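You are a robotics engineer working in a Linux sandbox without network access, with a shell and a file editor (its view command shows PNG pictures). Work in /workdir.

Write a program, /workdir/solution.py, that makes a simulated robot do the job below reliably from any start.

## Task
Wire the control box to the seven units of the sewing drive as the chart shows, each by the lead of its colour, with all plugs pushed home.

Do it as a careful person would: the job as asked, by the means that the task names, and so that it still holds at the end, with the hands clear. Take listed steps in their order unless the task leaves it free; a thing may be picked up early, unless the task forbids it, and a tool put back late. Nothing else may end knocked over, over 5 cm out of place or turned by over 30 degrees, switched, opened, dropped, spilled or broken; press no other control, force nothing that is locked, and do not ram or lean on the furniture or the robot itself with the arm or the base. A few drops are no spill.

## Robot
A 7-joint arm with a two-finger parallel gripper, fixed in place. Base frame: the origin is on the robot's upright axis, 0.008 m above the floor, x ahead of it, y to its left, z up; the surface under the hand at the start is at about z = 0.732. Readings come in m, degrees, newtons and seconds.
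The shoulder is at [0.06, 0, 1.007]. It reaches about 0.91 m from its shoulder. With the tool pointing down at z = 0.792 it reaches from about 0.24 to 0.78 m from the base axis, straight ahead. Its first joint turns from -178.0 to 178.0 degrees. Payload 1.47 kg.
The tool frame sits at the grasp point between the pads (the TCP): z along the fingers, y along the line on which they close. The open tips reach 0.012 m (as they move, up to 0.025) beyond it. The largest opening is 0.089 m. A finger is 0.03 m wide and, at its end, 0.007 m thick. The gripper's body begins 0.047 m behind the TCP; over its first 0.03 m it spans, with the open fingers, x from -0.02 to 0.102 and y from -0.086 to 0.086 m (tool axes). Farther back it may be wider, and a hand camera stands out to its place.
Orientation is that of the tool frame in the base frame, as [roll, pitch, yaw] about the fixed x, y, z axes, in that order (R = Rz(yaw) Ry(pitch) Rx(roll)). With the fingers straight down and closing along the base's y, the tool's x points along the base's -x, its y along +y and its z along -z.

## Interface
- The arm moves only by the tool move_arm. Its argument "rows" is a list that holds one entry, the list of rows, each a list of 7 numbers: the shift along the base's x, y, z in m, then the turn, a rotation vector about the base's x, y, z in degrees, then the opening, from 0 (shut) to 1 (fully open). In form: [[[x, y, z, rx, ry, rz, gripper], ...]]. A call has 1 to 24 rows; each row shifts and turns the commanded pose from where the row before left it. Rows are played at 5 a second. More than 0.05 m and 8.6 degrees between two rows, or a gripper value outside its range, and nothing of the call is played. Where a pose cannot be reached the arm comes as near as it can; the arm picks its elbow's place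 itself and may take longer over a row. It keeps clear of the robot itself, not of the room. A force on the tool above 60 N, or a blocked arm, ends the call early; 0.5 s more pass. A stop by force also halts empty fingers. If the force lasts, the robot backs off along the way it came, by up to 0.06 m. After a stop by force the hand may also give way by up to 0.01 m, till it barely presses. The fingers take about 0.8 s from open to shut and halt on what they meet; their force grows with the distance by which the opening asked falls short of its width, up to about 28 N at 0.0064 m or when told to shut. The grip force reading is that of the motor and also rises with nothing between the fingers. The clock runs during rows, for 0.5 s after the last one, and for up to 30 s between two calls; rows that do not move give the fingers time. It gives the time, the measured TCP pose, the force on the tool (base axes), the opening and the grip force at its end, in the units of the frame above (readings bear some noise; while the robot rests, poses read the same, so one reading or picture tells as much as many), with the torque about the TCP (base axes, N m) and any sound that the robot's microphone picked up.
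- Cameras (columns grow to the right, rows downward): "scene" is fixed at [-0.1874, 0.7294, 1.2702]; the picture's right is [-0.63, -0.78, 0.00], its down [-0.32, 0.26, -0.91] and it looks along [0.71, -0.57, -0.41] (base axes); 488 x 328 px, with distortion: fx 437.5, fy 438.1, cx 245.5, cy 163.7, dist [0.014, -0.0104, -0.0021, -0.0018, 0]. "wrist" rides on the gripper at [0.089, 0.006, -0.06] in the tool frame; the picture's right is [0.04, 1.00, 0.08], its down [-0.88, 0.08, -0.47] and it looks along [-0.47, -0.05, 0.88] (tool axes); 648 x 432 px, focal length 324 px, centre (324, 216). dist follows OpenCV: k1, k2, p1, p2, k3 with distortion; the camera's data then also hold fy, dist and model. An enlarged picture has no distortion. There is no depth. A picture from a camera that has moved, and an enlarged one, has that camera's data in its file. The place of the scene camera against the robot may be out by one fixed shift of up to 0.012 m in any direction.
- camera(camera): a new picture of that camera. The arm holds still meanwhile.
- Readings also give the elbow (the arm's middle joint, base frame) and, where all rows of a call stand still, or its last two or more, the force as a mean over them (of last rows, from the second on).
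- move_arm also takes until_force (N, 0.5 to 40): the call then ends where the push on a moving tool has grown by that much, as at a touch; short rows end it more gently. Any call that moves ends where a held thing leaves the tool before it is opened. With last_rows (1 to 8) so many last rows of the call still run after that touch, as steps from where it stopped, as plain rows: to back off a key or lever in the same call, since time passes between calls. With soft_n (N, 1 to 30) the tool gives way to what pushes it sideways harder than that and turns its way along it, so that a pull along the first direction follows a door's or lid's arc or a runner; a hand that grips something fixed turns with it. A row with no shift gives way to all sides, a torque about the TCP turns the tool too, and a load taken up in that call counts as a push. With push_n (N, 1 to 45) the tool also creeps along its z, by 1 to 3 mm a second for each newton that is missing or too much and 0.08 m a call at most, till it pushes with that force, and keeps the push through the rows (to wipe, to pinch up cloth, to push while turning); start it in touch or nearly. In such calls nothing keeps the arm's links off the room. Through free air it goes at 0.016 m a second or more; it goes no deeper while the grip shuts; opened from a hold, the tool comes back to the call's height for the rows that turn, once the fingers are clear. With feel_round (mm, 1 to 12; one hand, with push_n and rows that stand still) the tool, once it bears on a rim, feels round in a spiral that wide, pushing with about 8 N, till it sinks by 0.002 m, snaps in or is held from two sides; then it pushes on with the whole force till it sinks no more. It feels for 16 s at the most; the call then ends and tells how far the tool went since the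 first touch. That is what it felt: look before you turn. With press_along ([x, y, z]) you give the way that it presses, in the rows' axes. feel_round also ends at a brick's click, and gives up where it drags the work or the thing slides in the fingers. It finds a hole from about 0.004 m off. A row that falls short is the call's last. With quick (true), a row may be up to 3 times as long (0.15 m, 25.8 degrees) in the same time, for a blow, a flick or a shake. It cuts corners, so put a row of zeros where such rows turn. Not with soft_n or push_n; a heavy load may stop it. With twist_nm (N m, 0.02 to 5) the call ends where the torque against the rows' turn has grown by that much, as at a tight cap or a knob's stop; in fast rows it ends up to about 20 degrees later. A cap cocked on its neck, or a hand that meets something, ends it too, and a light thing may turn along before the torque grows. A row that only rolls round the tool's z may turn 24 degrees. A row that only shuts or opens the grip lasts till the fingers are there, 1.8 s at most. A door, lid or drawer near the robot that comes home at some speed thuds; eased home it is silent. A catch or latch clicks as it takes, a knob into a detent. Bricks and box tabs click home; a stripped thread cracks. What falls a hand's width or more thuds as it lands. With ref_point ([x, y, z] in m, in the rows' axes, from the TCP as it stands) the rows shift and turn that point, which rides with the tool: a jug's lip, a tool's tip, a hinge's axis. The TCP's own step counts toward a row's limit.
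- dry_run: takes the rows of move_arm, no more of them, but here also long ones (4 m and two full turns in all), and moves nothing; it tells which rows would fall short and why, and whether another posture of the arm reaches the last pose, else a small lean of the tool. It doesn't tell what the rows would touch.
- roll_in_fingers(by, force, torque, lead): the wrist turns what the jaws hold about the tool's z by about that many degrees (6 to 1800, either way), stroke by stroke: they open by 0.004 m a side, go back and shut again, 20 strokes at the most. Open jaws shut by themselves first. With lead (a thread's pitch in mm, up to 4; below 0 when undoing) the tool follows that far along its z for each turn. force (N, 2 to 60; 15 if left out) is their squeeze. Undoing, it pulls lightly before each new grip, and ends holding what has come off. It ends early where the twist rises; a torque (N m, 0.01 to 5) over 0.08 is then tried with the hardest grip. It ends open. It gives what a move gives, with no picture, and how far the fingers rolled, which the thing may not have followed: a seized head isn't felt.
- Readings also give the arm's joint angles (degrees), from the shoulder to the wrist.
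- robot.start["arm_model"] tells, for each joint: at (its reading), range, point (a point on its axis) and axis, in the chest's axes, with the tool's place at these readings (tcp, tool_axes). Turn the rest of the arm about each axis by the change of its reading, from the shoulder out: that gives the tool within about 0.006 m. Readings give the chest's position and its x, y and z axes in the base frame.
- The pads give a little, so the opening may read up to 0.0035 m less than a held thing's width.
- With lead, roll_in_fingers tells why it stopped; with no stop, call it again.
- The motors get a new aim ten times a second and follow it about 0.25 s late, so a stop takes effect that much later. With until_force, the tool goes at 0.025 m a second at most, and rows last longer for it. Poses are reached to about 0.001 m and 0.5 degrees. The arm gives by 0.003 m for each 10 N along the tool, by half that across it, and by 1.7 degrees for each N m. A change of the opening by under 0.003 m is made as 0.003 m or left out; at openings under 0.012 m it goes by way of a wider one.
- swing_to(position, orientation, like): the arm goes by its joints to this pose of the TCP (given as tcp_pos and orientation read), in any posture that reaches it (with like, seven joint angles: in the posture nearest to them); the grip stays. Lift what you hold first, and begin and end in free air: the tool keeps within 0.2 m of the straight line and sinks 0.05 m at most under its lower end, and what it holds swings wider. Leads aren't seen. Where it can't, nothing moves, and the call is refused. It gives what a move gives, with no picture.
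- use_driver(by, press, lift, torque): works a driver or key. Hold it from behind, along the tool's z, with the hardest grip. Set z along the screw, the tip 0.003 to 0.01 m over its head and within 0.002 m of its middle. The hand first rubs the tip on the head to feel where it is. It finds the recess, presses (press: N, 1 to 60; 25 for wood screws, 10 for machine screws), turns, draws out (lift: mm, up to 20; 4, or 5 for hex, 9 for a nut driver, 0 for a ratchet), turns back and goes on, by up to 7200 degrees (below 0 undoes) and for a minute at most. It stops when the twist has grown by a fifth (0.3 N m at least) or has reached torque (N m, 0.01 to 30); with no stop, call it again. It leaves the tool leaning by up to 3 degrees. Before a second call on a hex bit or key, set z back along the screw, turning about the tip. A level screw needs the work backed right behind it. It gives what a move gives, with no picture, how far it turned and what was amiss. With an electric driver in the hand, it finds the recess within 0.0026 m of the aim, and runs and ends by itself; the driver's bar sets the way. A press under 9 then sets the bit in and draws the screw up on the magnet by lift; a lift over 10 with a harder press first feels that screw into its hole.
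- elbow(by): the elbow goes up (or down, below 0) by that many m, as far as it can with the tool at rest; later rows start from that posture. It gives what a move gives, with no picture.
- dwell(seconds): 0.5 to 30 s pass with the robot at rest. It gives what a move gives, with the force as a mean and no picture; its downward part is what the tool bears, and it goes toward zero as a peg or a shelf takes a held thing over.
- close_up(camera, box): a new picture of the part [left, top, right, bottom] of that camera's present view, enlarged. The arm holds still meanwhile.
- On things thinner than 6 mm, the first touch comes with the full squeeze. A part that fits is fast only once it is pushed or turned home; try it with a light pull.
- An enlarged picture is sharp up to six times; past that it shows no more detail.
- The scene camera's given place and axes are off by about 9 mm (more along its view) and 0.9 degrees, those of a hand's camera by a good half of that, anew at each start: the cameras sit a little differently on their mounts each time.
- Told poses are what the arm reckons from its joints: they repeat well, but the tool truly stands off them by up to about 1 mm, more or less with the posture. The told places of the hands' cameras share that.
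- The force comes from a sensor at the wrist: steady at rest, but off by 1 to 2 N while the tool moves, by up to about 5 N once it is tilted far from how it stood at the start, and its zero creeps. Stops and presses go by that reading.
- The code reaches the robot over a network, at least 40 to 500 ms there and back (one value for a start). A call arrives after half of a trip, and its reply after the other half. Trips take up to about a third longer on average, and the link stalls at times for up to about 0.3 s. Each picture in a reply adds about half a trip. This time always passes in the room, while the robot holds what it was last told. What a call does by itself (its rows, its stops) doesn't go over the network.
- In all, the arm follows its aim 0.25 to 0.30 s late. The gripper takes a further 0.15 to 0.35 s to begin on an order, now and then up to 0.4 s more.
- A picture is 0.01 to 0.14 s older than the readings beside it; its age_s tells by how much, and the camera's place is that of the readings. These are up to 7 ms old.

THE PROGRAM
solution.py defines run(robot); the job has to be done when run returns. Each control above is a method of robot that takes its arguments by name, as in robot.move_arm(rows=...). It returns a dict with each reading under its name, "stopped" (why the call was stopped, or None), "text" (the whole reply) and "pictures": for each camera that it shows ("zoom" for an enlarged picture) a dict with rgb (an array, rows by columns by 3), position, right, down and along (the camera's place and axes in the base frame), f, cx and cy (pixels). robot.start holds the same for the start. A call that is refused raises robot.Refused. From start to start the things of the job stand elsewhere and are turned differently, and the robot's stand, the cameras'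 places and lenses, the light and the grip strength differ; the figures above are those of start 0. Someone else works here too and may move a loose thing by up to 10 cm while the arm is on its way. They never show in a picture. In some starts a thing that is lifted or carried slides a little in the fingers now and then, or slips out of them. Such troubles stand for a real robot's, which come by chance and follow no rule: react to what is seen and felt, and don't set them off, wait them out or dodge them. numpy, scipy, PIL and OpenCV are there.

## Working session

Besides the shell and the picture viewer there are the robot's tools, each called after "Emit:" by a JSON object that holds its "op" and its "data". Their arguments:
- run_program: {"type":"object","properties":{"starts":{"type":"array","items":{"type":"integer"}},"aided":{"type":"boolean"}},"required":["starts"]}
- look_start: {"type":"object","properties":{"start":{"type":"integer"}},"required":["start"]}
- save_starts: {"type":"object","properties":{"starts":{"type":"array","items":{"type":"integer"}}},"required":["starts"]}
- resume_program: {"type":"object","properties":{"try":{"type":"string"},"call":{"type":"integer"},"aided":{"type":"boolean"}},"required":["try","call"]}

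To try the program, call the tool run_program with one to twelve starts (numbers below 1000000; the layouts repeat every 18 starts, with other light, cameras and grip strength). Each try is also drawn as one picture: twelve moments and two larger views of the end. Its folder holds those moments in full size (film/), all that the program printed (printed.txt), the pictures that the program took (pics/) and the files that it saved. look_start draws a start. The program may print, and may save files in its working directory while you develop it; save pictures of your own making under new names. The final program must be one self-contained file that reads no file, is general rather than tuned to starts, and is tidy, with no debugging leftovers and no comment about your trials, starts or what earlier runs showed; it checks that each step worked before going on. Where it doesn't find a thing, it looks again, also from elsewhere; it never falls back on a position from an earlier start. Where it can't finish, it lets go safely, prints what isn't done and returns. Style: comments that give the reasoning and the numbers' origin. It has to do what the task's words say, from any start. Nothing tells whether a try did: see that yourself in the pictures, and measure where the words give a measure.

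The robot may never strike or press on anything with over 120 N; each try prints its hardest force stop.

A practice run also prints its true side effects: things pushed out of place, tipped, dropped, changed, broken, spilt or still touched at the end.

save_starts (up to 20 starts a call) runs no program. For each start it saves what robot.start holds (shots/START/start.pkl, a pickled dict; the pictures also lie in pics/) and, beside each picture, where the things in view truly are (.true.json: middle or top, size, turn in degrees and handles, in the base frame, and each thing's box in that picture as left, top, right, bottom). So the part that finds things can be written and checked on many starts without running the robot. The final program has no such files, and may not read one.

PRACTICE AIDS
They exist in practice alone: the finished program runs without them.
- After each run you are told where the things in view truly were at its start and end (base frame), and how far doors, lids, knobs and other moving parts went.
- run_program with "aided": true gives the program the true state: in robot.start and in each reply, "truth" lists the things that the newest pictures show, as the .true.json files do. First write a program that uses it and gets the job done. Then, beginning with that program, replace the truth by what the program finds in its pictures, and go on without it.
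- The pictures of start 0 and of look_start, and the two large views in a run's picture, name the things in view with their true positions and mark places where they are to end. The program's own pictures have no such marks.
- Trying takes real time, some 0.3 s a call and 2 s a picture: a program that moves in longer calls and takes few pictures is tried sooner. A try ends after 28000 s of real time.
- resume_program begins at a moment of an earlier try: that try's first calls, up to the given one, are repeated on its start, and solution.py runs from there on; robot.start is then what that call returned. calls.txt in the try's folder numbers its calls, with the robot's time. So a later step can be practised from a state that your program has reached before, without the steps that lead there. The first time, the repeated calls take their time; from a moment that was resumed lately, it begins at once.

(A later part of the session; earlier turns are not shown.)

```bash
cd /workdir && cat src/a_head.py src/b_arm.py
```

```text
import cv2
import numpy as np
from scipy import ndimage
from scipy.optimize import least_squares, linear_sum_assignment
from scipy.sparse.csgraph import dijkstra
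from scipy.spatial.transform import Rotation

UP = np.array([0.0, 0.0, 1.0])
UPRIGHT = np.zeros(3)


def unit(v):
    return np.asarray(v, float) / np.linalg.norm(v)


def heading(degrees):
    """The level unit vector with this bearing from the base's x, or one for each of many."""
    angle = np.radians(degrees)
    return np.stack([np.cos(angle), np.sin(angle), 0 * angle], -1)


def bearing(v):
    return float(np.degrees(np.arctan2(v[1], v[0])))


def wrap(degrees):
    return (degrees + 180.0) % 360.0 - 180.0


def turn(axis, degrees):
    return Rotation.from_rotvec(np.asarray(axis, float) * degrees, degrees=True).as_matrix()


def hand_axes(side, lean=UPRIGHT):
    """Tool axes with the camera's side (tool x) at this bearing and the fingers down, but for a lean.

    The lean is a rotation vector in degrees, in axes that are turned to that bearing.
    """
    return turn(UP, side) @ turn(lean, 1.0) @ np.diag([1.0, -1.0, -1.0])


def leaning(pitch, roll=0.0):
    """The lean that points the fingers toward the camera's side by `pitch`, then to the left of that by `roll`."""
    return Rotation.from_euler("yx", [-pitch, roll], degrees=True).as_rotvec(degrees=True)


def disc(radius):
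    size = 2 * int(round(radius)) + 1
    return cv2.getStructuringElement(cv2.MORPH_ELLIPSE, (size, size))


class View:
    """A picture with its pinhole camera. Pixel centres lie at half numbers."""

    def __init__(self, picture, fix=None):
        self.rgb = picture["rgb"]
        self.f, self.centre = picture["f"], np.array([picture["cx"], picture["cy"]])
        self.size = np.array(self.rgb.shape[1::-1])
        self.told_place = np.array(picture["position"], float)
        told = np.stack([picture[k] for k in ("right", "down", "along")], 1)
        self.told_axes = Rotation.from_matrix(told).as_matrix()
        self.correct(np.zeros(6) if fix is None else fix)

    def correct(self, fix):
        """Apply the mount's error: a shift and a rotation vector in the camera's own axes."""
        self.place = self.told_place + self.told_axes @ fix[:3]
        self.axes = self.told_axes @ Rotation.from_rotvec(fix[3:]).as_matrix()
        return self

    def pixel(self, points):
        local = (np.asarray(points) - self.place) @ self.axes
        return self.centre + self.f * local[..., :2] / np.maximum(local[..., 2:], 1e-3)

    def shows(self, points, margin=0):
        px = self.pixel(points)
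        return np.all((px >= margin) & (px <= self.size - margin), axis=-1)

    def ray(self, pixels):
        flat = (np.asarray(pixels, float) - self.centre) / self.f
        rays = np.concatenate([flat, np.ones_like(flat[..., :1])], -1) @ self.axes.T
        return rays / np.linalg.norm(rays, axis=-1, keepdims=True)

    def on_plane(self, pixels, point, normal=UP):
        rays = self.ray(pixels)
        return self.place + rays * (((point - self.place) @ normal) / (rays @ normal))[..., None]

    def sample(self, points, image=None):
        """The picture (or an image of its size) at a two-dimensional array of points."""
        px = (self.pixel(points) - 0.5).astype(np.float32)
        image = self.rgb if image is None else image
        return cv2.remap(image, px[..., 0], px[..., 1], cv2.INTER_LINEAR, borderMode=cv2.BORDER_REPLICATE)

FULL_OPENING = 0.0888


class Caught(Exception):
    """A move through what should be free air met something. Its arguments are the pose at which it began."""


class Arm:
    """Moves the tool to absolute poses and takes pictures with the hand's camera.

    A pose is a place, the bearing of the camera's side of the hand, and a lean (see hand_axes).
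    The wrist's last joint reads about the place's bearing less that side, so keeping the two
    within half a turn of each other keeps the joint in its range.
    """

    def __init__(self, robot):
        self.robot, self.reading = robot, robot.start
        self.aim, self.aim_axes = self.place, self.axes
        self.rests, self.tare, self.heard = 3, np.zeros(3), ""
        self.opening, self.engaged = FULL_OPENING, False
        self.side = bearing(self.axes[:, 0]) % 360.0 - (360.0 if self.reading["joint angles"][6] > 0 else 0.0)
        self.lean = UPRIGHT
        self.fix = np.zeros(6)
        self.first_view = View(robot.start["pictures"]["wrist"])
        self.told_mount = self.axes.T @ (self.first_view.told_place - self.place), self.axes.T @ self.first_view.told_axes
        model = robot.start["arm_model"]
        _, shoulder, _, elbow, wrist = np.array(model["point"][:5])
        self.shoulder = shoulder + robot.start["chest position"]
        self.span = np.linalg.norm(elbow - shoulder) + np.linalg.norm(wrist - elbow)
        hand = np.array(model["tool_axes"]) @ (model["tcp"] - wrist)
        self.hand_aside, self.hand_length = np.hypot(*hand[:2]), hand[2]

    @property
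    def place(self):
        return np.array(self.reading["tcp_pos"], float)

    @property
    def axes(self):
        return Rotation.from_euler("xyz", self.reading["orientation"], degrees=True).as_matrix()

    @property
    def force(self):
        return np.array(self.reading.get("mean force", self.reading["contact_force"]), float) - self.tare

    @property
    def width(self):
        return self.reading["grip_width"]

    @property
    def mount(self):
        """The camera's place and axes in the tool frame."""
        place, axes = self.told_mount
        return place + axes @ self.fix[:3], axes @ Rotation.from_rotvec(self.fix[3:]).as_matrix()

    def spare_reach(self, place, axes):
        """How far the arm is from fully stretched at this pose. The wrist's crank can point at the shoulder."""
        x, y, z = axes.T @ (place - self.shoulder)
        return self.span - np.hypot(np.hypot(x, y) - self.hand_aside, z - self.hand_length)

    def within_reach(self, place, axes, spare=0.005):
        """The place, drawn toward the base as far as need be."""
        while self.spare_reach(place, axes) < spare:
            place = place - heading(bearing(place)) * 0.005
        return place

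    def play(self, rows, **options):
        grip = min(1.0, self.opening / FULL_OPENING)
        self.reading = self.robot.move_arm(rows=[[[*map(float, row), grip] for row in rows]], **options)
        self.heard += str(self.reading.get("heard") or "")
        trace("mv", self.reading, options)  # DEV
        return self.reading

    def move(self, place, side=None, lean=None, opening=None, step=0.04, **options):
        """Go there in a straight line. Returns whether it got there without being stopped."""
        place = np.array(place, float)
        side = self.side if side is None else bearing(place) + wrap(side - bearing(place))
        lean = self.lean if lean is None else np.array(lean, float)
        self.opening = self.opening if opening is None else opening
        swing = abs(side - self.side) + np.linalg.norm(lean - self.lean)
        count = int(max(1, np.ceil(np.linalg.norm(place - self.aim) / step), np.ceil(swing / 7.0)))
        poses = np.linspace([*self.aim, self.side, *self.lean], [*place, side, *lean], count + 1)[1:]
        before, force, free = (self.aim, self.side, self.lean), self.force, not (options or self.engaged)
        for first in range(0, count, 22):
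            part = poses[first:first + 22]
            start, rows = np.array([*self.aim, self.side, *self.lean]), []
            for pose in part:
                swing = Rotation.from_matrix(hand_axes(pose[3], pose[4:]) @ self.aim_axes.T).as_rotvec(degrees=True)
                swing *= 8.5 / max(8.5, np.linalg.norm(swing))   # the most that a row may turn
                rows.append([*(pose[:3] - self.aim), *swing])
                self.aim, self.aim_axes, self.side, self.lean = pose[:3], turn(swing, 1.0) @ self.aim_axes, pose[3], pose[4:]
            self.play(rows + [[0] * 6], **options)
            short = self.reading["stopped"] or any("out of reach" in key for key in self.reading)
            if short:
                self.note_stop(start, part[-1])
            # Tilting the hand changes the force reading by 5 N at most.
            if free and (min(np.linalg.norm(self.force - force), np.linalg.norm(self.force)) > 6 or "force" in str(short)):
                raise Caught(*before)
            if short:
                return False
        if np.linalg.norm(self.force) < 2.0 and not self.engaged:
            # At rest in free air the tool stands at its aim but for a scatter of half a millimetre.
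            self.rests = min(self.rests + 1, 5) if np.linalg.norm(self.place - self.aim) < 0.003 else 1
            self.aim = self.aim + (self.place - self.aim) / self.rests
            error = Rotation.from_matrix(self.axes @ self.aim_axes.T).as_rotvec()
            self.aim_axes = Rotation.from_rotvec(error / self.rests).as_matrix() @ self.aim_axes
        return True

    def note_stop(self, start, end):
        """After a stop the robot's aim lies on the line of the rows, as far along as the tool got."""
        line = end - start
        share = np.clip((self.place - start[:3]) @ line[:3] / max(line[:3] @ line[:3], 1e-9), 0.0, 1.0)
        pose = start + share * line
        self.aim, self.side, self.lean, self.rests = pose[:3], pose[3], pose[4:], 0
        if np.abs(line[3:]).max() > 0.5 or np.linalg.norm(self.aim - self.place) > 0.005:
            self.note_pose()

    def note_pose(self):
        """Take the tool's pose as the aim, after a move that the robot has cut short or steered by itself."""
        self.aim, self.aim_axes, self.rests = self.place, self.axes, 0
        self.side += wrap(bearing((self.axes @ hand_axes(0, self.lean).T)[:, 0]) - self.side)
        self.lean = Rotation.from_matrix(turn(UP, -self.side) @ self.axes @ hand_axes(0)).as_rotvec(degrees=True)

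    def shift(self, by, **options):
        return self.move(self.aim + by, **options)

    def grip(self, opening):
        self.opening = opening
        self.play([[0] * 6] * 2)

    def zero_force(self):
        self.tare = self.tare + self.force

    def ease(self):
        """Give way till the hand bears on nothing. Arm and grip yield about 0.4 mm for each newton."""
        for _ in range(4):
            if np.linalg.norm(self.force) < 2.0:
                break
            self.play([[*(self.force * 0.00033), 0, 0, 0], [0] * 6])
        self.aim, self.rests = self.place, 0

    def relax(self):
        """Bring the elbow back over the shoulder. It wanders sideways in long moves, toward the joints' limits."""
        joints, round_base = self.reading["joint angles"], bearing(self.aim)
        if abs(joints[2]) > 30 or abs(joints[4]) > 60:
            try:
                self.reading = self.robot.swing_to(
                    position=self.aim.tolist(), orientation=Rotation.from_matrix(self.aim_axes).as_euler("xyz", degrees=True).tolist(),
                    like=[round_base, 0, 0, joints[3], 0, 60, round_base - self.side])
                trace("swing", self.reading)  # DEV
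            except self.robot.Refused:
                self.reading = self.robot.elbow(by=0.2)
                trace("elbow", self.reading)  # DEV
            self.play([[0] * 6])

    def travel(self, place, side=None, lean=None, opening=None):
        """A long move through free air, with nothing in the hand."""
        for _ in range(2):
            arrived = self.move(place, side, lean, opening)
            self.relax()
            self.zero_force()
            if arrived:
                break
        return arrived

    def aim_camera(self, target, distance, twist, pitch=None):
        """Look at a point from that distance, with the wrist turned by `twist` from the arm's own plane.

        With a pitch, the hand leans in that plane till the camera looks that far forward of straight down.
        A sideways lean would swing the elbow out, where the told poses are several times less exact.
        """
        offset, axes = self.mount
        sight = axes @ unit((0, -0.1, 1))   # a little over the picture's middle, away from the fingers
        level = hand_axes(twist) @ sight
        tilt = 0.0 if pitch is None else pitch - np.degrees(np.arctan2(level[0], -level[2]))
        place, lean = target, heading(-90 - twist) * tilt
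        for _ in range(4):
            side = bearing(place) + twist
            place = target - hand_axes(side, lean) @ (offset + sight * distance)
        return self.travel(place, side, lean)

    def look(self, target=None, zoom=1.0):
        """A picture, whole or enlarged about a point."""
        if target is None:
            r = self.robot.camera(camera="wrist"); log("truth", [(t["name"][0], t["centre"], t["yaw"]) for t in r.get("truth", []) if t["name"] in ("blue plug", "purple plug")]); return View(r["pictures"]["wrist"], self.fix)  # DEV
            return View(self.robot.camera(camera="wrist")["pictures"]["wrist"], self.fix)
        offset, axes = self.mount
        local = (self.axes @ axes).T @ (target - self.place - self.axes @ offset)
        whole = self.first_view
        size = np.round(whole.size / zoom / (3, 2)) * (3, 2)
        corner = np.clip(np.round(whole.centre + whole.f * local[:2] / local[2] - size / 2), 0, whole.size - size)
        box = [int(x) for x in (*corner, *(corner + size))]
        return View(self.robot.close_up(camera="wrist", box=box)["pictures"]["zoom"], self.fix)
```

```bash
cd /workdir && cat src/g_hand.py
```

```text
class Hand:
    """The handwork: picking up, laying down and plugging in."""

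    def __init__(self, arm, bench):
        self.arm, self.bench = arm, bench
        self.tug = 8   # the pull in newtons at which a lead counts as caught

    def take(self, grasp, leeway=0.0025, shallow=False):
        """Close the fingers on a thing that lies on the bench, if they get down to within `leeway`. Returns whether they did."""
        arm = self.arm
        arm.move(grasp.place - grasp.way_in * 0.045 + UP * 0.03, grasp.side, grasp.lean, grasp.opening)
        arm.move(grasp.place - grasp.way_in * 0.045)
        arm.zero_force()
        arm.engaged = True
        aim = 0.005 if shallow else 0.0   # a shallow grip stays just over the cords
        for spreads in range(3):
            arm.move(grasp.place + grasp.way_in * (-aim or 0.004), until_force=3)
            height = (arm.place - grasp.place)[2]
            if not aim + 0.0022 < height < 0.009 or spreads == 2:
                break
            # A finger stands on another lead: draw that aside by opening, and come down anew.
            log("spread", height)  # DEV
            arm.shift(UP * (arm.force[2] - 2.5) * 0.0003)
            arm.grip(grasp.opening + 0.026 - 0.001 * min(abs(grasp.roll), 16))
            arm.shift(-grasp.way_in * 0.006)
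            arm.grip(grasp.opening)
        if height > leeway:
            log("take", grasp.pitch, grasp.roll, shallow, "height", height, "width", 0, "wanted", grasp.width)  # DEV
            return False
        if abs(grasp.roll) > 10 and not shallow:
            # The lower finger comes off the bench as it closes, so the hand can follow it down.
            arm.grip(grasp.width + 0.002)
            arm.shift(grasp.way_in * 0.004, until_force=3)
        if arm.reading["stopped"]:
            arm.ease()
            arm.shift(UP * 0.0004)
        arm.grip(0.0)
        log("take", grasp.pitch, grasp.roll, shallow, "height", height, "width", arm.width, "wanted", grasp.width)  # DEV
        return True

    def holds(self, width):
        return abs(self.arm.width - width) < 0.001

    def let_go(self, opening, away=UP, height=0.135):
        """Open and rise. A loop of cord that hangs on a finger slides off once the hand is turned, high over its sockets."""
        arm = self.arm
        arm.grip(opening)
        arm.engaged = False
        free, way = arm.shift(away * 0.03, until_force=5), -np.copysign(1, arm.side - bearing(arm.aim))
        for _ in range(8):
            if not free:
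                log("SNAG", arm.force)  # DEV
                left, out, up = self.bench.locate(arm.aim + unit(arm.force * (1, 1, 0) + self.bench.inward) * 0.035)
                twist = np.clip(arm.side - bearing(arm.aim) + 50 * way * (up > 0.12), -165, 165)
                arm.ease()
                arm.move(self.bench.at(left, max(out, 0.08), up), bearing(arm.aim) + twist, until_force=8)
                height = 0.28
            place = np.array([*arm.aim[:2], self.bench.origin[2] + height])
            free = arm.move(arm.within_reach(place, arm.aim_axes), until_force=5)
            if free:
                break

    def get_clear(self, place, side, lean):
        """After a move that met something: go back the same way, lay down what is held, and rise."""
        arm = self.arm
        log("CAUGHT", arm.force)  # DEV
        arm.ease()
        arm.move(place, side, lean, until_force=10)
        if arm.opening == 0 and arm.width > 0.002:
            arm.move(np.array([*arm.aim[:2], self.bench.origin[2] + TIP]), until_force=3)
        self.let_go(0.04, height=0.28)

    def set_down(self, grasp, pivot, shift, turn_by):
        """Carry what was gripped over the other leads and lay it down. If it is caught, lay it half way back and return False."""
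        arm = self.arm
        start, side = arm.aim, arm.side
        end = pivot + shift + turn(UP, turn_by) @ (grasp.place - pivot)
        arm.shift(-grasp.way_in * 0.05, until_force=self.tug)
        free = arm.move(end + UP * 0.052, side + turn_by, until_force=self.tug)
        if not free:
            log("HELD FAST", arm.width)  # DEV
            end = np.array([*(arm.aim + start)[:2] / 2, end[2]])
            arm.move(end + UP * 0.052, (side + arm.side) / 2, until_force=self.tug + 4)
        arm.move(np.array([*end[:2], min(start[2], end[2] + 0.006) + 0.001]), until_force=3)
        self.let_go(grasp.opening + 0.004, height=0.135 if free else 0.28)
        return free

    def tip_and_take(self, slanted, grasp):
        """Take a flat plug that does not lie flat. Returns whether the fingers got down to the bench.

        Fingers that close on it aslant tip it over. The twist in its cord would roll it back once
        it is let go, so they only loosen by 1.5 mm while they slide into the usual grasp.
        """
        arm = self.arm
        down = self.take(slanted)
        if not (down and -0.001 < arm.width - grasp.width < 0.0015):
            return down
        upright = Grasp(self.bench, slanted.point, slanted.side, grasp.width)
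        arm.shift(UP * 0.006)
        arm.move(upright.place + UP * 0.01, lean=UPRIGHT)
        arm.move(upright.place + UP * 0.001, until_force=3)
        arm.ease()
        arm.grip(arm.width + 0.0015)
        arm.move(grasp.place + UP * 0.003, lean=grasp.lean, step=0.003)
        arm.move(grasp.place - UP * 0.004, until_force=3)
        arm.ease()
        arm.grip(0.0)
        log("tipped", (arm.place - grasp.place)[2], arm.width, grasp.width)  # DEV
        return bool((arm.place - grasp.place)[2] < 0.0025)

    def put_back(self, hold):
        """Draw the plug back from the faces and lay it down."""
        arm = self.arm
        left, out, _ = self.bench.locate(arm.aim)
        if out < 0.07:
            arm.shift(-self.bench.inward * 0.03, until_force=30)
        arm.ease()
        if arm.width > 0.002:
            lean = leaning(np.clip(hold.pitch, 0, 35), hold.roll)
            low = arm.within_reach(self.bench.at(left, max(out, 0.12), TIP - 0.002), hand_axes(arm.side), 0.03)
            arm.move(low + UP * 0.055, lean=lean, until_force=8)
            arm.move(np.array([*arm.aim[:2], low[2]]), until_force=3)
            arm.shift(UP * 0.002)
        self.let_go(0.025)

    def press(self, home, force, least_gap):
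        """Push toward `home` in small steps. Returns whether the plug stood the force before the gap had closed so far.

        The arm sags sideways as it pushes, which would cock the plug in the fingers. So each step also gives
        way to the force from the side, which would also jam the pin in its hole.
        """
        arm, inward = self.arm, self.bench.inward
        line, stalled, snapped = arm.place, 0, "snap" in arm.heard
        prof = []  # DEV
        for _ in range(45):
            strayed = arm.place - line
            aside = arm.force * 0.00035 - (strayed - np.clip(strayed, -0.003, 0.003))
            arm.shift(inward * min(0.0015, (force + arm.force @ inward) * 0.0004) + aside - inward * (aside @ inward))
            push = -arm.force @ inward
            prof.append("%.1f:%.0f(%.0f,%.0f)%s" % ((home - arm.place) @ inward * 1e3, push, arm.force @ self.bench.left, arm.force[2], "S" * ("snap" in arm.heard)))  # DEV
            if "snap" in arm.heard and not snapped:   # the catch takes a millimetre or two short of the stop
                force, snapped = min(force, push + 8), True
            stalled = stalled + 1 if push > force - 2 else 0
            if stalled >= (1 if snapped else 3) or (home - arm.place) @ inward < least_gap:
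                break
        log("profile", *prof, ((arm.place - home) @ self.bench.basis.T * 1e3).round(1))  # DEV
        return stalled > 0

    def carry(self, place, lean):
        """Bring the plug there, pointing at the faces. If a loop catches on it, try again high up, where that slides off."""
        arm = self.arm
        start, side = arm.aim, arm.side
        if arm.move(place, self.bench.facing, lean, until_force=self.tug) or arm.width < 0.005:
            return arm.width >= 0.005
        log("CARRY HIGH", arm.width, arm.force)  # DEV
        arm.move((start + arm.aim) / 2, (side + arm.side) / 2, until_force=self.tug + 4)
        arm.move(arm.within_reach(arm.aim + UP * 0.13, arm.aim_axes), until_force=5)
        above = arm.within_reach(np.array([*place[:2], arm.aim[2]]), hand_axes(self.bench.facing, lean))
        return arm.move(above, self.bench.facing, lean, until_force=self.tug) and arm.move(place, until_force=self.tug)

    def offer(self, hold, socket):
        """Bring the plug to the socket and start its pin in the hole. Returns the hand's place for having it home, or None."""
        arm, inward, pin, width = self.arm, self.bench.inward, hold.plug.pin, self.arm.width
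        home, roll = hold.seat(arm, self.bench, socket) or hold.seat(arm, self.bench, socket, -1.0)
        log("plug in", socket.name, socket.colour, hold.shoulder, hold.pitch, roll)  # DEV
        arm.engaged = False
        if not self.carry(home - inward * 0.055 + UP * 0.027, leaning(hold.pitch, roll)) or not self.holds(width):
            log("CARRY FAILED", arm.width, arm.reading["stopped"])  # DEV
            return None
        view = arm.look(arm.place + arm.axes @ hold.shoulder, 4)
        dump(f"hand{arm.reading['time']:06.0f}", (view, arm.place, arm.axes, hold.shoulder, hold.ahead, hold.plug, socket.name))  # DEV
        if not hold.measure(view, arm.place, arm.axes) or hold.pitch < -1:
            return None
        hold.pitch = max(hold.pitch, LEAST_PITCH - 3)   # the hole forgives a few degrees
        seat = hold.seat(arm, self.bench, socket) or hold.seat(arm, self.bench, socket, 0.004)
        if seat is None:
            return None
        home, roll = seat
        start = home - inward * (pin + 0.003)
        arm.move(start + UP * 0.015, lean=leaning(hold.pitch, roll))
        arm.move(start - inward * 0.001)
        arm.move(start)
        arm.zero_force()
        arm.engaged, arm.heard = True, ""
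        # The pin's tapered nose finds the hole from 1.4 mm off. If it lands on the face instead, try round about.
        for left, up in ((0, 0), (0, 1), (0, -1), (1, 0), (-1, 0), (0, 2), (0, -2), (1, 1), (-1, 1), (1, -1), (-1, -1), (0, 3), (0, -3)):
            if left or up:
                arm.shift(-inward * 0.008)
                arm.move(start + 0.0018 * (left * self.bench.left + up * UP))
            # A pin in a tight hole goes deeper under a firmer push; one on the face does not.
            if not self.press(home, 6, pin - 0.003) or not self.press(arm.place, 15, -0.0009):
                return home if self.holds(width) else None
        return None

    def regrip(self, hold, new, opening, closing=0.0):
        """Change the grip on a plug whose pin is far enough in to bear it."""
        arm = self.arm
        arm.ease()
        shoulder = arm.place + arm.axes @ hold.shoulder
        lean = leaning(new.pitch, new.roll)
        arm.grip(opening)
        arm.move(shoulder - hand_axes(self.bench.facing, lean) @ new.shoulder, self.bench.facing, lean, step=0.008)
        arm.grip(closing)
        log("regrip", arm.width, arm.force)  # DEV
        return new

    def lean_at(self, hold, station, socket):
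        """Get a leaning grip on a flat plug, for a socket that is otherwise out of reach.

        The bench leaves the fingers no room for that, so the plug is stuck half way into a nearer
        socket and taken anew across its corners, which lie about 35 degrees from level.
        """
        home = self.offer(hold, station)
        if home is None:
            return None
        self.press(home, 7, 0.005)
        hold = self.regrip(hold, Hold.by_corner(hold.plug, 0.005, 0, 22, 33 * socket.outward), 0.023)
        self.arm.shift(-self.bench.inward * 0.04, step=0.003)
        self.arm.shift(UP * 0.03 - self.bench.inward * 0.02)
        return hold if self.arm.width > hold.plug.width else None

    def push_from_behind(self, hold, socket, opening):
        """For a plug that slides in the fingers before it is home: close them behind its body and push on that."""
        arm, plug = self.arm, hold.plug
        log("REAR PUSH")  # DEV
        # How far it has slid is not known, so take it to be hardly in, and feel forward for the body.
        gap = (socket.place - arm.place - arm.axes @ hold.shoulder) @ self.bench.inward
        hold.shoulder = hold.shoulder + hold.ahead * (gap - plug.pin + 0.001)
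        behind = Hold.by_corner(plug, 0.028 * plug.size, 0.0025, hold.pitch, -np.degrees(np.arcsin(arm.aim_axes[2, 1])))
        self.regrip(hold, behind, opening, 0.008)
        home = socket.place - arm.aim_axes @ behind.shoulder
        self.press(home, 5, -0.004)
        arm.grip(0.0)
        self.press(home, 20 if "snap" in arm.heard else 46, -0.005)
        arm.ease()

    def push_home(self, hold, socket):
        """Put the held plug into the socket, push it till it snaps in, and let go. Returns whether it did."""
        arm, opening = self.arm, self.arm.width + 0.007
        home = self.offer(hold, socket)
        if home is None:
            self.put_back(hold)
            return False
        firm = self.press(home, 36, max(-0.003, 0.0015 - hold.overhang))
        arm.ease()
        if "snap" not in arm.heard:   # a plug that the grip holds askew snaps in as it is let go
            arm.grip(opening)
        if not (firm and "snap" in arm.heard):
            self.push_from_behind(hold, socket, opening)
        log("RESULT", socket.name, socket.colour, "snap" in arm.heard)  # DEV
        self.release(opening)
        return "snap" in arm.heard

    def release(self, opening):
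        """Leave a plug in its socket, by a way that passes its neighbours and the housing."""
        fingers = self.arm.axes[:, 2]
        self.let_go(opening, unit(UP - fingers) if abs(self.arm.axes[2, 1]) < 0.1 else -fingers)

    def plug_in(self, plug, grasp, socket, station):
        """Put the plug that has just been gripped into the socket, by way of a station if need be. Returns whether it snapped home."""
        arm, inward = self.arm, self.bench.inward
        hold = Hold.from_bench(plug, grasp, arm.place)
        arm.shift(-grasp.way_in * 0.06 - inward * max(0.0, 0.06 - self.bench.locate(arm.aim)[1]) * 0.5, until_force=self.tug)
        reaching = hold if station is socket else self.lean_at(hold, station, socket)
        if reaching is None:
            self.put_back(hold)
            return False
        return self.push_home(reaching, socket)

    def reseat(self, plug, socket):
        """Pull at a plug that may be only half in its socket, and plug it in anew if it comes. Returns whether it is home."""
        arm, opening = self.arm, plug.width + 0.009
        pitch = pitch_for(arm, self.bench, socket)
        hold = Hold.by_corner(plug, 0.0055, 0.003, pitch, 0.0) if pitch else Hold.by_corner(plug, 0.005, 0, 22, 33 * socket.outward)
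        home, roll = hold.seat(arm, self.bench, socket) or hold.seat(arm, self.bench, socket, -1.0)
        lean = leaning(hold.pitch, roll)
        place, axes = home + plug.shoulder - socket.place, hand_axes(self.bench.facing, lean)
        arm.travel(arm.within_reach(place + UP * 0.1, axes), self.bench.facing, lean, opening)
        arm.move(place - axes[:, 2] * 0.025)
        if arm.move(place, until_force=5):
            arm.engaged, arm.heard = True, ""
            arm.grip(0.0)
        width = arm.width
        log("RESEAT", arm.width, arm.force)  # DEV
        if not plug.width - 0.002 < width < plug.width + 0.005:
            self.release(opening)
            return False
        if arm.shift(-self.bench.inward * 0.028, until_force=20) and self.holds(width):
            return self.push_home(hold, socket)
        # It holds fast. A last push makes sure that this is not just a tight hole.
        arm.ease()
        self.push_from_behind(hold, socket, opening)
        self.release(opening)
        socket.tugged = True
        return True
```

```bash
cd /workdir && cat src/h_job.py src/z_dev.py
```

```text
class Job:
    def __init__(self, robot):
        self.arm = Arm(robot)
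        self.sockets, self.loose = [], {}
        self.mistaken, self.failed = [], []   # things that were no plugs after all, and grasps that came to nothing
        self.bench = self.hand = self.palette = self.layout = None

    # Looking

    def overview(self):
        """Pictures from straight above that cover the bench, taken from the end that the hand is nearer to."""
        above = np.array([*self.arm.aim[:2], max(self.arm.aim[2], self.bench.origin[2] + 0.16)])
        self.arm.travel(self.arm.within_reach(above, hand_axes(self.arm.side), 0.02), lean=UPRIGHT)
        self.arm.opening = FULL_OPENING   # out of the camera's way
        way = 1 if self.bench.locate(self.arm.aim)[0] > 0 else -1
        views = []
        for left in (0.33, 0.0, -0.33):
            self.arm.aim_camera(self.bench.at(way * left, 0.16, 0), 0.37, 0, 2)
            views.append(self.arm.look())
        return views

    def plugs_in(self, scene, socket):
        """The plugs of a socket's lead in a picture, but for any that is in a socket."""
        plugs = scene.plugs(socket.colour, socket.kind)
        for other in self.sockets:
            if (other.filled or other.half_in) and other.colour == socket.colour:
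                seen_at = scene.view.on_plane(scene.view.pixel(other.place - self.bench.inward * 0.016), self.bench.at(0, 0, 0.006))
                plugs = [plug for plug in plugs if np.linalg.norm(plug.middle - seen_at) > 0.025]
        return plugs

    def check_seated(self, socket, scenes):
        """Whether a plug is in the socket, and how far: a tug on a cord may have pulled it out again."""
        home = Plug(socket.colour, socket.kind, self.bench.size).at(socket.place - self.bench.inward * 0.014 * self.bench.size, self.bench.facing)
        scenes, socket.half_in = [scene for scene in scenes if scene.view.shows(socket.place, 5)], None
        if not (scenes or not self.open_sockets() or socket.misses and not socket.filled):
            return
        for last_look in (not scenes, True):
            if last_look:
                self.arm.aim_camera(socket.place - self.bench.inward * 0.06, 0.3, 0, 10)
                scenes.append(Scene(self.arm.look(), self.bench, self.palette))
            fits = [scene.fit(home, (-2, 0, 2), np.arange(-0.012, 0.0031, 0.0005), np.linspace(-0.002, 0.002, 9)) for scene in scenes]
            log("seated" if socket.filled else "seatedno", socket.name, socket.colour, [(round(f.score, 2), round(float((f.middle - home.middle) @ home.ahead) * 1e3, 1)) for f in fits])  # DEV
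            # A plug scores over 0.6 and an empty socket under 0.25. These pictures place a plug to within 2 mm.
            gap = min(((home.middle - plug.middle) @ home.ahead for plug in fits if plug.score > 0.42), default=np.inf)
            if socket.filled and gap < (0.006 if socket.tugged else 0.0035):
                return
            if last_look or not socket.filled:
                break
        if socket.filled: log("UNSEATED", socket.name)  # DEV
        socket.filled = False
        if gap < np.inf and max(plug.score for plug in fits) > 0.55 and socket.waits < 3:
            socket.half_in = home.at(home.middle - home.ahead * gap, home.pointing)

    def is_mistaken(self, plug):
        return any(p.colour == plug.colour and np.linalg.norm(p.middle - plug.middle) < 0.012 for p in self.mistaken)

    def take_stock(self, views):
        scenes = [Scene(view, self.bench, self.palette) for view in views]
        self.layout, self.loose = Layout(self.bench), {}
        for scene in scenes:
            self.layout.add(scene)
        for socket in self.sockets:
            self.check_seated(socket, scenes)
        self.bench.plugged = [self.bench.locate(s.place)[0] for s in self.sockets if s.filled]
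        for colour, socket in {s.colour: s for s in self.open_sockets()}.items():
            kept, wanted = [], len(self.open_sockets(colour))
            for plug in sorted((p for scene in scenes for p in self.plugs_in(scene, socket)), key=lambda p: -p.score):
                if plug.score > 0.55 and not self.is_mistaken(plug) and all(np.linalg.norm(plug.middle - p.middle) > 0.02 for p in kept):
                    kept.append(plug)
            if len(kept) < wanted:
                # A plug that is in a gap, under other leads or over the edge is where its cord ends.
                end = self.layout.far_end(colour, kept[0].middle if kept else socket.mate.place)
                if end:
                    kept.append(Plug(colour, socket.kind, self.bench.size).at(*end))
            self.loose[colour] = kept[:wanted]
        log("stock", {c: [(*self.bench.locate(p.middle)[:2].round(3).tolist(), round(wrap(p.pointing - self.bench.facing)), round(p.score, 2)) for p in ps] for c, ps in self.loose.items()})  # DEV

    def look_closely(self, colour_socket, middle, side):
        """The plug near a place, from a hand's width above it. None if there is none."""
        # The camera stands 0.089 from the hand's axis. It should look down steeply, and not from behind the faces.
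        left, out, _ = self.bench.locate(middle - heading(side) * 0.035)
        target = self.bench.at(left, max(out, 0.05, 0.082 * heading(side) @ self.bench.inward), 0)
        twist = np.clip(wrap(side - bearing(target)), -165, 165)
        side = bearing(target) + twist
        for tilt in range(0, 41, 10):   # leaning outward lengthens the reach
            lean = heading(-90 - twist) * tilt
            axes = hand_axes(side, lean)
            place = target + axes[:, 2] * 0.135 / axes[2, 2]
            if self.arm.spare_reach(place, axes) > 0.005:
                break
        self.arm.travel(self.arm.within_reach(place, axes), side, lean, 0.02)
        for zoom in (2.4, 1.3):
            scene = Scene(self.arm.look(middle, zoom), self.bench, self.palette)
            self.layout.add(scene, newer=True)
            plugs = [plug for plug in self.plugs_in(scene, colour_socket) if plug.score > 0.45]
            log("close", colour_socket.colour, [(self.bench.locate(p.middle).round(4).tolist(), round(wrap(p.pointing - self.bench.facing)), round(p.score, 2), p.roll) for p in plugs])  # DEV
            if plugs:
                return max(plugs, key=lambda plug: plug.score - 3 * np.linalg.norm(plug.middle - middle))
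        return None

    def feel_bench(self):
        """The bench's height, by a touch on a bare patch."""
        left, out, _ = np.moveaxis(self.bench.locate(self.layout.grid), -1, 0)
        merit = np.minimum(self.layout.room(), 0.035) - 0.02 * np.abs(left) - 0.05 * np.abs(out - 0.14) - (np.abs(out - 0.18) > 0.1)
        spot = self.layout.grid[np.unravel_index(merit.argmax(), merit.shape)]
        self.arm.travel(spot + UP * 0.06, self.bench.facing, UPRIGHT, 0.018)
        self.arm.move(spot + UP * 0.036)
        if self.arm.move(spot + UP * 0.005, until_force=3):
            raise Trouble("the bench is not where the pictures put it")
        self.arm.ease()
        top = self.arm.place[2] - TIP - 0.0006
        log("bench felt", top - self.bench.origin[2])  # DEV
        self.arm.shift(UP * 0.06)
        return top

    # Choosing

    def open_sockets(self, colour=None):
        return [s for s in self.sockets if not s.filled and colour in (None, s.colour)]

    def choose(self):
        """The next plug and its socket.

        Leads near the faces go first, before cords hang over them. A lead's left end goes to its left
        socket, and of the two ends the one goes first that shoves the other less: the cords are stiff.
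        """
        options = []
        for colour, plugs in self.loose.items():
            sockets = sorted(self.open_sockets(colour), key=lambda s: s.place @ self.bench.left)
            plugs = sorted(plugs, key=lambda p: (p.middle + 0.03 * p.ahead) @ self.bench.left)
            if len(plugs) == 1 and len(sockets) == 2:
                sockets = [sockets[int(plugs[0].ahead @ self.bench.left > 0)]]
            nearest = min((self.bench.locate(p.middle)[1] for p in plugs), default=0)
            for plug, socket in zip(plugs, sockets):
                push = sum(np.linalg.norm(p.middle - plug.middle) - np.linalg.norm(p.middle - socket.place) for p in plugs if p is not plug)
                cost = nearest + 0.1 * self.bench.locate(plug.middle)[1] + 0.05 * max(push, -0.3 * push) - 0.1 * socket.mate.filled + 0.1 * socket.waits + 0.01 * socket.misses
                # A socket that is only reached by way of its mate goes first of all, while there is room beside that.
                if len(sockets) == 2:
                    cost += (pitch_for(self.arm, self.bench, socket.mate) is None) - (pitch_for(self.arm, self.bench, socket) is None)
                if socket.misses < 12:
                    options.append((cost, plug, socket))
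        return min(options, key=lambda option: option[0])[1:] if options else (None, None)

    # Making room

    def spot_merit(self, plug, middles, pointings):
        """How good these places are for a plug to be picked up from."""
        spine = middles[:, None] + np.linspace(-0.028, 0.028, 7)[:, None] * heading(pointings)[:, None]
        _, out, _ = np.moveaxis(self.bench.locate(spine), -1, 0)
        merit = np.minimum(self.layout.room(plug.colour)[self.layout.cells(spine)].min(1), 0.03)
        merit -= np.maximum(0, (0.12 if plug.roll else 0.085) - out.min(1)) + 2 * np.maximum(0, out.max(1) - self.bench.depth + 0.04)
        merit -= np.maximum(0, np.linalg.norm((middles - self.arm.shoulder)[:, :2], axis=1) - 0.67)
        merit -= 0.002 * np.maximum(0, np.abs(wrap(pointings - np.degrees(np.arctan2(middles[:, 1], middles[:, 0])))) - 150)
        return merit

    def within_slack(self, socket, places, length):
        mate = socket.mate
        return np.linalg.norm(places - mate.place, axis=1) < length if mate.filled else np.ones(len(places), bool)

    def failures_at(self, point, radius):
        return sum(np.linalg.norm((grasp.point - point)[:2]) < radius for grasp in self.failed)

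    def relocate(self, grasp, shallow, least_width, pivot, shift, turn_by):
        """Grip a lead and lay it elsewhere. Returns whether it got there."""
        if not self.hand.take(grasp, 0.6 * grasp.width, shallow) or self.arm.width < least_width:
            self.hand.let_go(grasp.opening, -grasp.way_in)
        elif self.hand.set_down(grasp, pivot, shift, turn_by):
            return True
        self.failed.append(grasp)
        return False

    def move_by_body(self, plug, socket):
        """Lay the plug where the fingers have room. Returns where to look for it, or None if it cannot be had by its body."""
        options = []
        for along in (0, 0.008, 0.014, 0.02, -0.008, -0.016) if plug.score else ():
            grasps = (Grasp(self.bench, plug.middle + along * plug.ahead, plug.pointing + back, plug.width, pitch, roll)
                      for pitch, roll in attitudes((0, 15, 30), 24) for back in (0, 180))
            grasp = next((g for g in grasps if g.possible(self.arm)), None)
            if grasp and (along >= 0 or grasp.pitch == 0):
                clutter = grasp.clutter(self.layout, plug.colour)
                options.append((clutter + 2500 * abs(along) + 3 * abs(grasp.roll) + 250 * self.failures_at(grasp.point, 0.005), clutter, grasp))
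        cost, clutter, grasp = min(options, key=lambda option: option[0], default=(np.inf, 0, None))
        if cost > 500 + 400 * socket.misses:
            return None
        steps = np.arange(-0.14, 0.141, 0.01)
        ahead, aside, turn_by = (a.ravel() for a in np.meshgrid(steps, steps, np.arange(-60.0, 61.0, 20.0)))
        shifts = ahead[:, None] * plug.ahead + aside[:, None] * plug.across
        # The cord should trail behind the plug, or it would push the plug about once that is let go.
        merit = self.spot_merit(plug, plug.middle + shifts, plug.pointing + turn_by) - 0.06 * np.hypot(ahead, aside) - 0.1 * np.maximum(0, -ahead)
        merit -= 1e-4 * np.abs(turn_by - np.degrees(np.arctan2(aside, ahead + 0.15))) + (np.hypot(ahead, aside) < 0.015)
        merit -= ~self.within_slack(socket, plug.middle + shifts, SLACK + 0.03)
        merit -= np.abs(wrap(grasp.side - bearing(grasp.place)) + turn_by) > 160
        best = merit.argmax()
        log("by body", cost, clutter, float((grasp.point - plug.middle) @ plug.ahead), self.bench.locate(plug.middle + shifts[best]), turn_by[best], merit[best])  # DEV
        if self.relocate(grasp, clutter > 12 and abs(grasp.roll) <= 4 and not grasp.pitch, 0.008, plug.middle, shifts[best], turn_by[best]):
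            return plug.middle + shifts[best], plug.pointing + turn_by[best]
        return plug.middle, plug.pointing

    def best_pull(self, plug, socket, trail, index):
        """For a grip at this point of the cord: the merit of the best pull, its shift and turn, and where it leaves the plug."""
        ways, lengths = (a.ravel() for a in np.meshgrid(np.arange(0, 360, 15), np.arange(0.04, 0.23, 0.02)))
        shifts = heading(ways) * lengths[:, None]
        # Each piece of the cord follows the one before it.
        chain = np.array([point for point, _, _ in trail[index::-4]] + [plug.middle])
        links = np.linalg.norm(np.diff(chain, axis=0), axis=1)
        chains, drawn = np.repeat(chain[None], len(shifts), 0), np.zeros(len(shifts))
        for _ in range(30):
            chains[:, 0] += shifts / 30
            for k, link in enumerate(links):
                gap = chains[:, k + 1] - chains[:, k]
                chains[:, k + 1] = chains[:, k] + gap * link / np.linalg.norm(gap, axis=1, keepdims=True)
            drawn += np.linalg.norm(gap, axis=1) - link
        pointings, trailing = (np.degrees(np.arctan2(gap[:, 1], gap[:, 0])) for gap in (chains[:, -1] - chains[:, -2], chains[:, 1] - chains[:, 0]))
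        _, out, _ = self.bench.locate(chains[:, 0]).T
        merit = self.spot_merit(plug, chains[:, -1], pointings) - 0.05 * lengths - 0.3 * (np.linalg.norm(chains[:, -1] - plug.middle, axis=1) < 0.03)
        # It is a gain to get the plug out from under the leads that cross it or its cord.
        line = np.array([plug.middle + plug.ahead * along for along in np.arange(0.025, -0.021, -0.005)] + [point for point, _, _ in trail[:index]])
        crossed = np.cumsum(self.layout.taken(plug.colour)[self.layout.cells(line)])
        merit += 0.003 * np.minimum(np.interp(drawn, 0.005 * np.arange(len(line)), crossed), 10)
        merit -= (out < 0.08) | (out > self.bench.depth - 0.04) | ~self.within_slack(socket, chains[:, 0], SLACK - 0.005 * index)
        merit -= np.linalg.norm((chains[:, 0] - self.arm.shoulder)[:, :2], axis=1) > 0.68
        # The rest of the cord is stiff enough to shove the other plug about, and a plug in a gap only comes straight out.
        merit -= (0.05 if socket.mate.filled else 0.2) * np.maximum(0, -shifts @ heading(trail[min(index + 10, len(trail) - 1)][1]))
        if self.bench.locate(plug.shoulder + plug.ahead * plug.pin)[1] < 0 and plug.ahead @ self.bench.inward > 0.5:
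            merit -= np.abs(shifts @ self.bench.left)
        best = merit.argmax()
        return merit[best], shifts[best], np.clip(wrap(trailing[best] - trail[index][1]), -60, 60), (chains[best, -1], pointings[best])

    def move_by_cord(self, plug, socket):
        """Draw the plug into the open by its cord. Returns where to look for it, or None if the cord cannot be had."""
        trail, options = self.layout.follow(plug), []
        for index in range(4, len(trail), 2):
            point, way, seen = trail[index]
            point = np.array([*point[:2], self.bench.origin[2] + CORD / 2])
            grasps = (Grasp(self.bench, point, way + back, CORD + 0.003, 0, roll) for _, roll in attitudes((0,), 12) for back in (0, 180))
            grasp = next((g for g in grasps if seen and g.possible(self.arm)), None)
            if grasp:
                cost = 3e-4 * index + 1e-3 * abs(grasp.roll) + 4e-4 * grasp.clutter(self.layout, plug.colour) + 0.05 * self.failures_at(point, 0.025)
                # Toward a socket the cord rises off the bench, and is not where it seems to be.
                options.append((cost + 0.004 * max(0, index - 60) * socket.mate.filled, index, grasp))
        pulls = [(*self.best_pull(plug, socket, trail, index), cost, grasp) for cost, index, grasp in sorted(options)[:8]]
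        pulls = [pull for pull in pulls if pull[0] > -0.9]
        if not pulls:
            return None
        merit, shift, turn_by, end, cost, grasp = max(pulls, key=lambda pull: pull[0] - pull[4])
        twist = wrap(grasp.side - bearing(grasp.place))
        turn_by = np.clip(turn_by, -150 - twist, 150 - twist)
        log("by cord", self.bench.locate(grasp.point), shift @ self.bench.basis.T, self.bench.locate(end[0]), turn_by, merit, cost)  # DEV
        return end if self.relocate(grasp, False, 0.001, grasp.point, shift, turn_by) else (plug.middle, plug.pointing)

    def covered(self, plug):
        """The area in square millimetres of other leads that lie over the plug."""
        along, aside = np.arange(-plug.length / 2 - 0.006, plug.length / 2 + plug.pin, 0.001), np.arange(-0.003, 0.0031, 0.001)
        cells = self.layout.cells(plug.middle + along[:, None, None] * plug.ahead + aside[:, None] * plug.across)
        other = sum(layer[cells] * (along[:, None] < plug.length / 2 - 0.002 if name == "white" else 1)
                    for name, layer in self.layout.maps.items() if name != plug.colour)
        return int(np.sum(other > 0.5))

    def station_for(self, socket):
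        """The socket itself or, if it is out of reach for a grip taken on the bench, a free one of its kind."""
        return next((s for s in (socket, socket.mate, *self.sockets)
                     if s.kind == socket.kind and not s.filled and pitch_for(self.arm, self.bench, s)), None)

    def grasps_for(self, plug, socket, least_pitch):
        """The grasp for plugging in and, for a flat plug that may not lie flat, a slanted one before it. None if there is no room."""
        options = (plug_grasp(self.bench, plug.laid_flat(), pitch, roll)
                   for pitch, roll in attitudes({least_pitch, max(least_pitch, 17)}, 0 if plug.kind == "flat" else 16))
        grasp = next((g for g in options if g.possible(self.arm)), None)
        rolled = plug.kind == "flat" and bool(plug.roll or socket.wrong_grips % 3)
        log("plan", least_pitch, rolled, grasp and (grasp.pitch, grasp.roll, grasp.clutter(self.layout, plug.colour)), self.covered(plug))  # DEV
        # A cord along a whole finger makes about 130 square millimetres. Mostly it rolls aside, or can be drawn aside.
        if grasp is None or grasp.clutter(self.layout, plug.colour) > (60 if rolled else 200) + 20 * socket.misses:
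            return None
        if not rolled:
            return None, grasp
        options = (Grasp(self.bench, plug.middle, plug.pointing, 0.016, 0, roll * (-1) ** socket.wrong_grips) for roll in (28, -28))
        slanted = next((g for g in options if g.possible(self.arm) and g.clutter(self.layout, plug.colour) < 60 + 20 * socket.misses), None)
        return slanted and (slanted, grasp)

    def find_again(self, plug, socket):
        """A plug that has been moved to about this place: as it is seen from close by, or else where it seems to be."""
        seen = self.look_closely(socket, plug.middle, plug.pointing)
        if seen is None:
            self.take_stock(self.overview())
            plug = min(self.loose[socket.colour], key=lambda p: np.linalg.norm(p.middle - plug.middle), default=None)
            seen = plug and self.look_closely(socket, plug.middle, plug.pointing)
        return seen, plug

    def make_room(self, plug, socket, cord_first):
        """Bring a plug into the open. Returns it where it should lie now, or None if neither it nor its cord can be had."""
        for way in (self.move_by_body, self.move_by_cord)[::-1 if cord_first else 1]:
            moved = way(plug, socket)
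            if moved:
                return plug.at(*moved)
        return None

    def wire(self, plug, socket):
        """One attempt at a socket: free the plug if need be, pick it up and plug it in. Returns whether it is home."""
        station = self.station_for(socket)
        if station is None:
            return False
        seen, fumbles = self.look_closely(socket, plug.middle, plug.pointing), 0
        for attempt in range(socket.misses, socket.misses + 6):
            if seen is None and plug.score > 0:
                self.mistaken.append(plug)
                return False
            plug = seen or plug
            grasps = seen and self.grasps_for(plug, socket, pitch_for(self.arm, self.bench, station))
            covered = self.covered(plug) >= 12 + 6 * attempt
            if grasps and fumbles < 2 and not covered:
                slanted, grasp = grasps
                down = self.hand.tip_and_take(slanted, grasp) if slanted else self.hand.take(grasp)
                if down and self.hand.holds(grasp.width):
                    return self.hand.plug_in(plug.laid_flat(), grasp, socket, station)
                self.hand.let_go(grasp.opening + 0.003, -grasp.way_in)
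                # A wrong grip is worth a second try on the spot; a place where the fingers do not get down is not.
                socket.wrong_grips, fumbles = socket.wrong_grips + down, fumbles + 2 - down
            else:
                # What lies under other leads is drawn out by its cord. Every third time the other way goes first.
                plug, fumbles = self.make_room(plug, socket, covered != (attempt % 3 == 2)), 0
            seen, plug = self.find_again(plug, socket) if plug else (None, None)
            if plug is None:
                break
        return False

    def prepare(self):
        """Find the sockets, read the chart and measure the bench. Returns pictures of the leads."""
        survey = Survey(self.arm)
        survey.run()
        self.bench = survey.bench
        views = self.overview()
        self.bench.find_edge(views)
        self.palette = Palette(self.bench, views)
        self.take_stock(views)
        depth = self.bench.depth
        survey.adjust(self.feel_bench())
        self.bench, self.sockets = survey.bench, survey.sockets()
        self.bench.depth = depth
        self.hand = Hand(self.arm, self.bench)
        return [view.correct(self.arm.fix) for view in views]

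    def next_step(self, views):
        """See how things stand and work on one socket. Returns False when there is nothing left to try."""
        self.take_stock(views)
        dump(f"stock{self.arm.reading['time']:06.0f}", (views, self.bench, self.palette, [(s.name, s.place, s.colour, s.kind, s.filled) for s in self.sockets]))  # DEV
        if self.arm.reading["time"] > 2500: return False  # DEV
        plug, socket = next(((s.half_in, s) for s in self.sockets if s.half_in), None) or self.choose()
        if plug is None:
            return False
        log("=====", self.arm.reading["time"], socket.name, socket.colour)  # DEV
        self.hand.tug = min(8 + 2 * socket.misses, 14)
        try:
            socket.filled = self.hand.reseat(plug, socket) if socket.half_in else self.wire(plug, socket)
        finally:
            # A socket that was missed steps back till another one is done, which may have made room.
            socket.misses, socket.waits = socket.misses + (not socket.filled), socket.waits + 1
            for other in self.sockets if socket.filled else ():
                other.waits = 0
        return True

    def run(self):
        views = self.prepare()
        for _ in range(60):
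            try:
                if not self.next_step(views or self.overview()):
                    break
            except Caught as caught:
                self.hand.get_clear(*caught.args)
            views = None


def run(robot):
    job = Job(robot)
    try:
        job.run()
    except (Trouble, Caught, robot.Refused) as trouble:
        print("Stopped:", "the hand met something" if isinstance(trouble, Caught) else trouble)
        if job.hand:
            job.arm.note_pose()
            job.hand.get_clear(job.arm.aim, job.arm.side, job.arm.lean)
    if not job.sockets:
        print("Not done: no lead is plugged in.")
    for socket in job.open_sockets():
        print(f"Not done: the {socket.colour} lead is not in {socket.name}.")

def log(*a):  # DEV
    with open("log.txt", "a") as f:  # DEV
        print(*[np.round(x, 4).tolist() if isinstance(x, np.ndarray) else round(float(x), 4) if isinstance(x, float) else x for x in a], file=f)  # DEV
def trace(tag, r, options=""):  # DEV
    skip = ('stopped', 'text', 'time', 'tcp_pos', 'orientation', 'contact_force', 'moment', 'grip_width', 'finger_force', 'joint angles', 'elbow', 'chest position', 'chest axes', 'truth', 'pictures', 'arm_model', "joints allow a turn about the tool's z of", 'mean force')  # DEV
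    log("   ", tag, r['time'], r['tcp_pos'], r['orientation'], 'F', r['contact_force'], 'M', r['moment'], 'w', r['grip_width'], [round(a) for a in r['joint angles']], options or "", (r['stopped'] or '')[:50], {k: v for k, v in r.items() if k not in skip and not k.startswith('stopped')} or "")  # DEV
def dump(name, x):  # DEV
    import pickle, types  # DEV
    def conv(o):  # DEV
        if isinstance(o, (list, tuple)): return [conv(a) for a in o]  # DEV
        if isinstance(o, dict): return {k: conv(a) for k, a in o.items()}  # DEV
        if hasattr(o, "__dict__"): return {"__c": type(o).__name__, **{k: conv(a) for k, a in o.__dict__.items() if k not in ("arm", "robot")}}  # DEV
        return o  # DEV
    x = conv(x)  # DEV
    pickle.dump(x, open(name + ".pkl", "wb"))  # DEV
```

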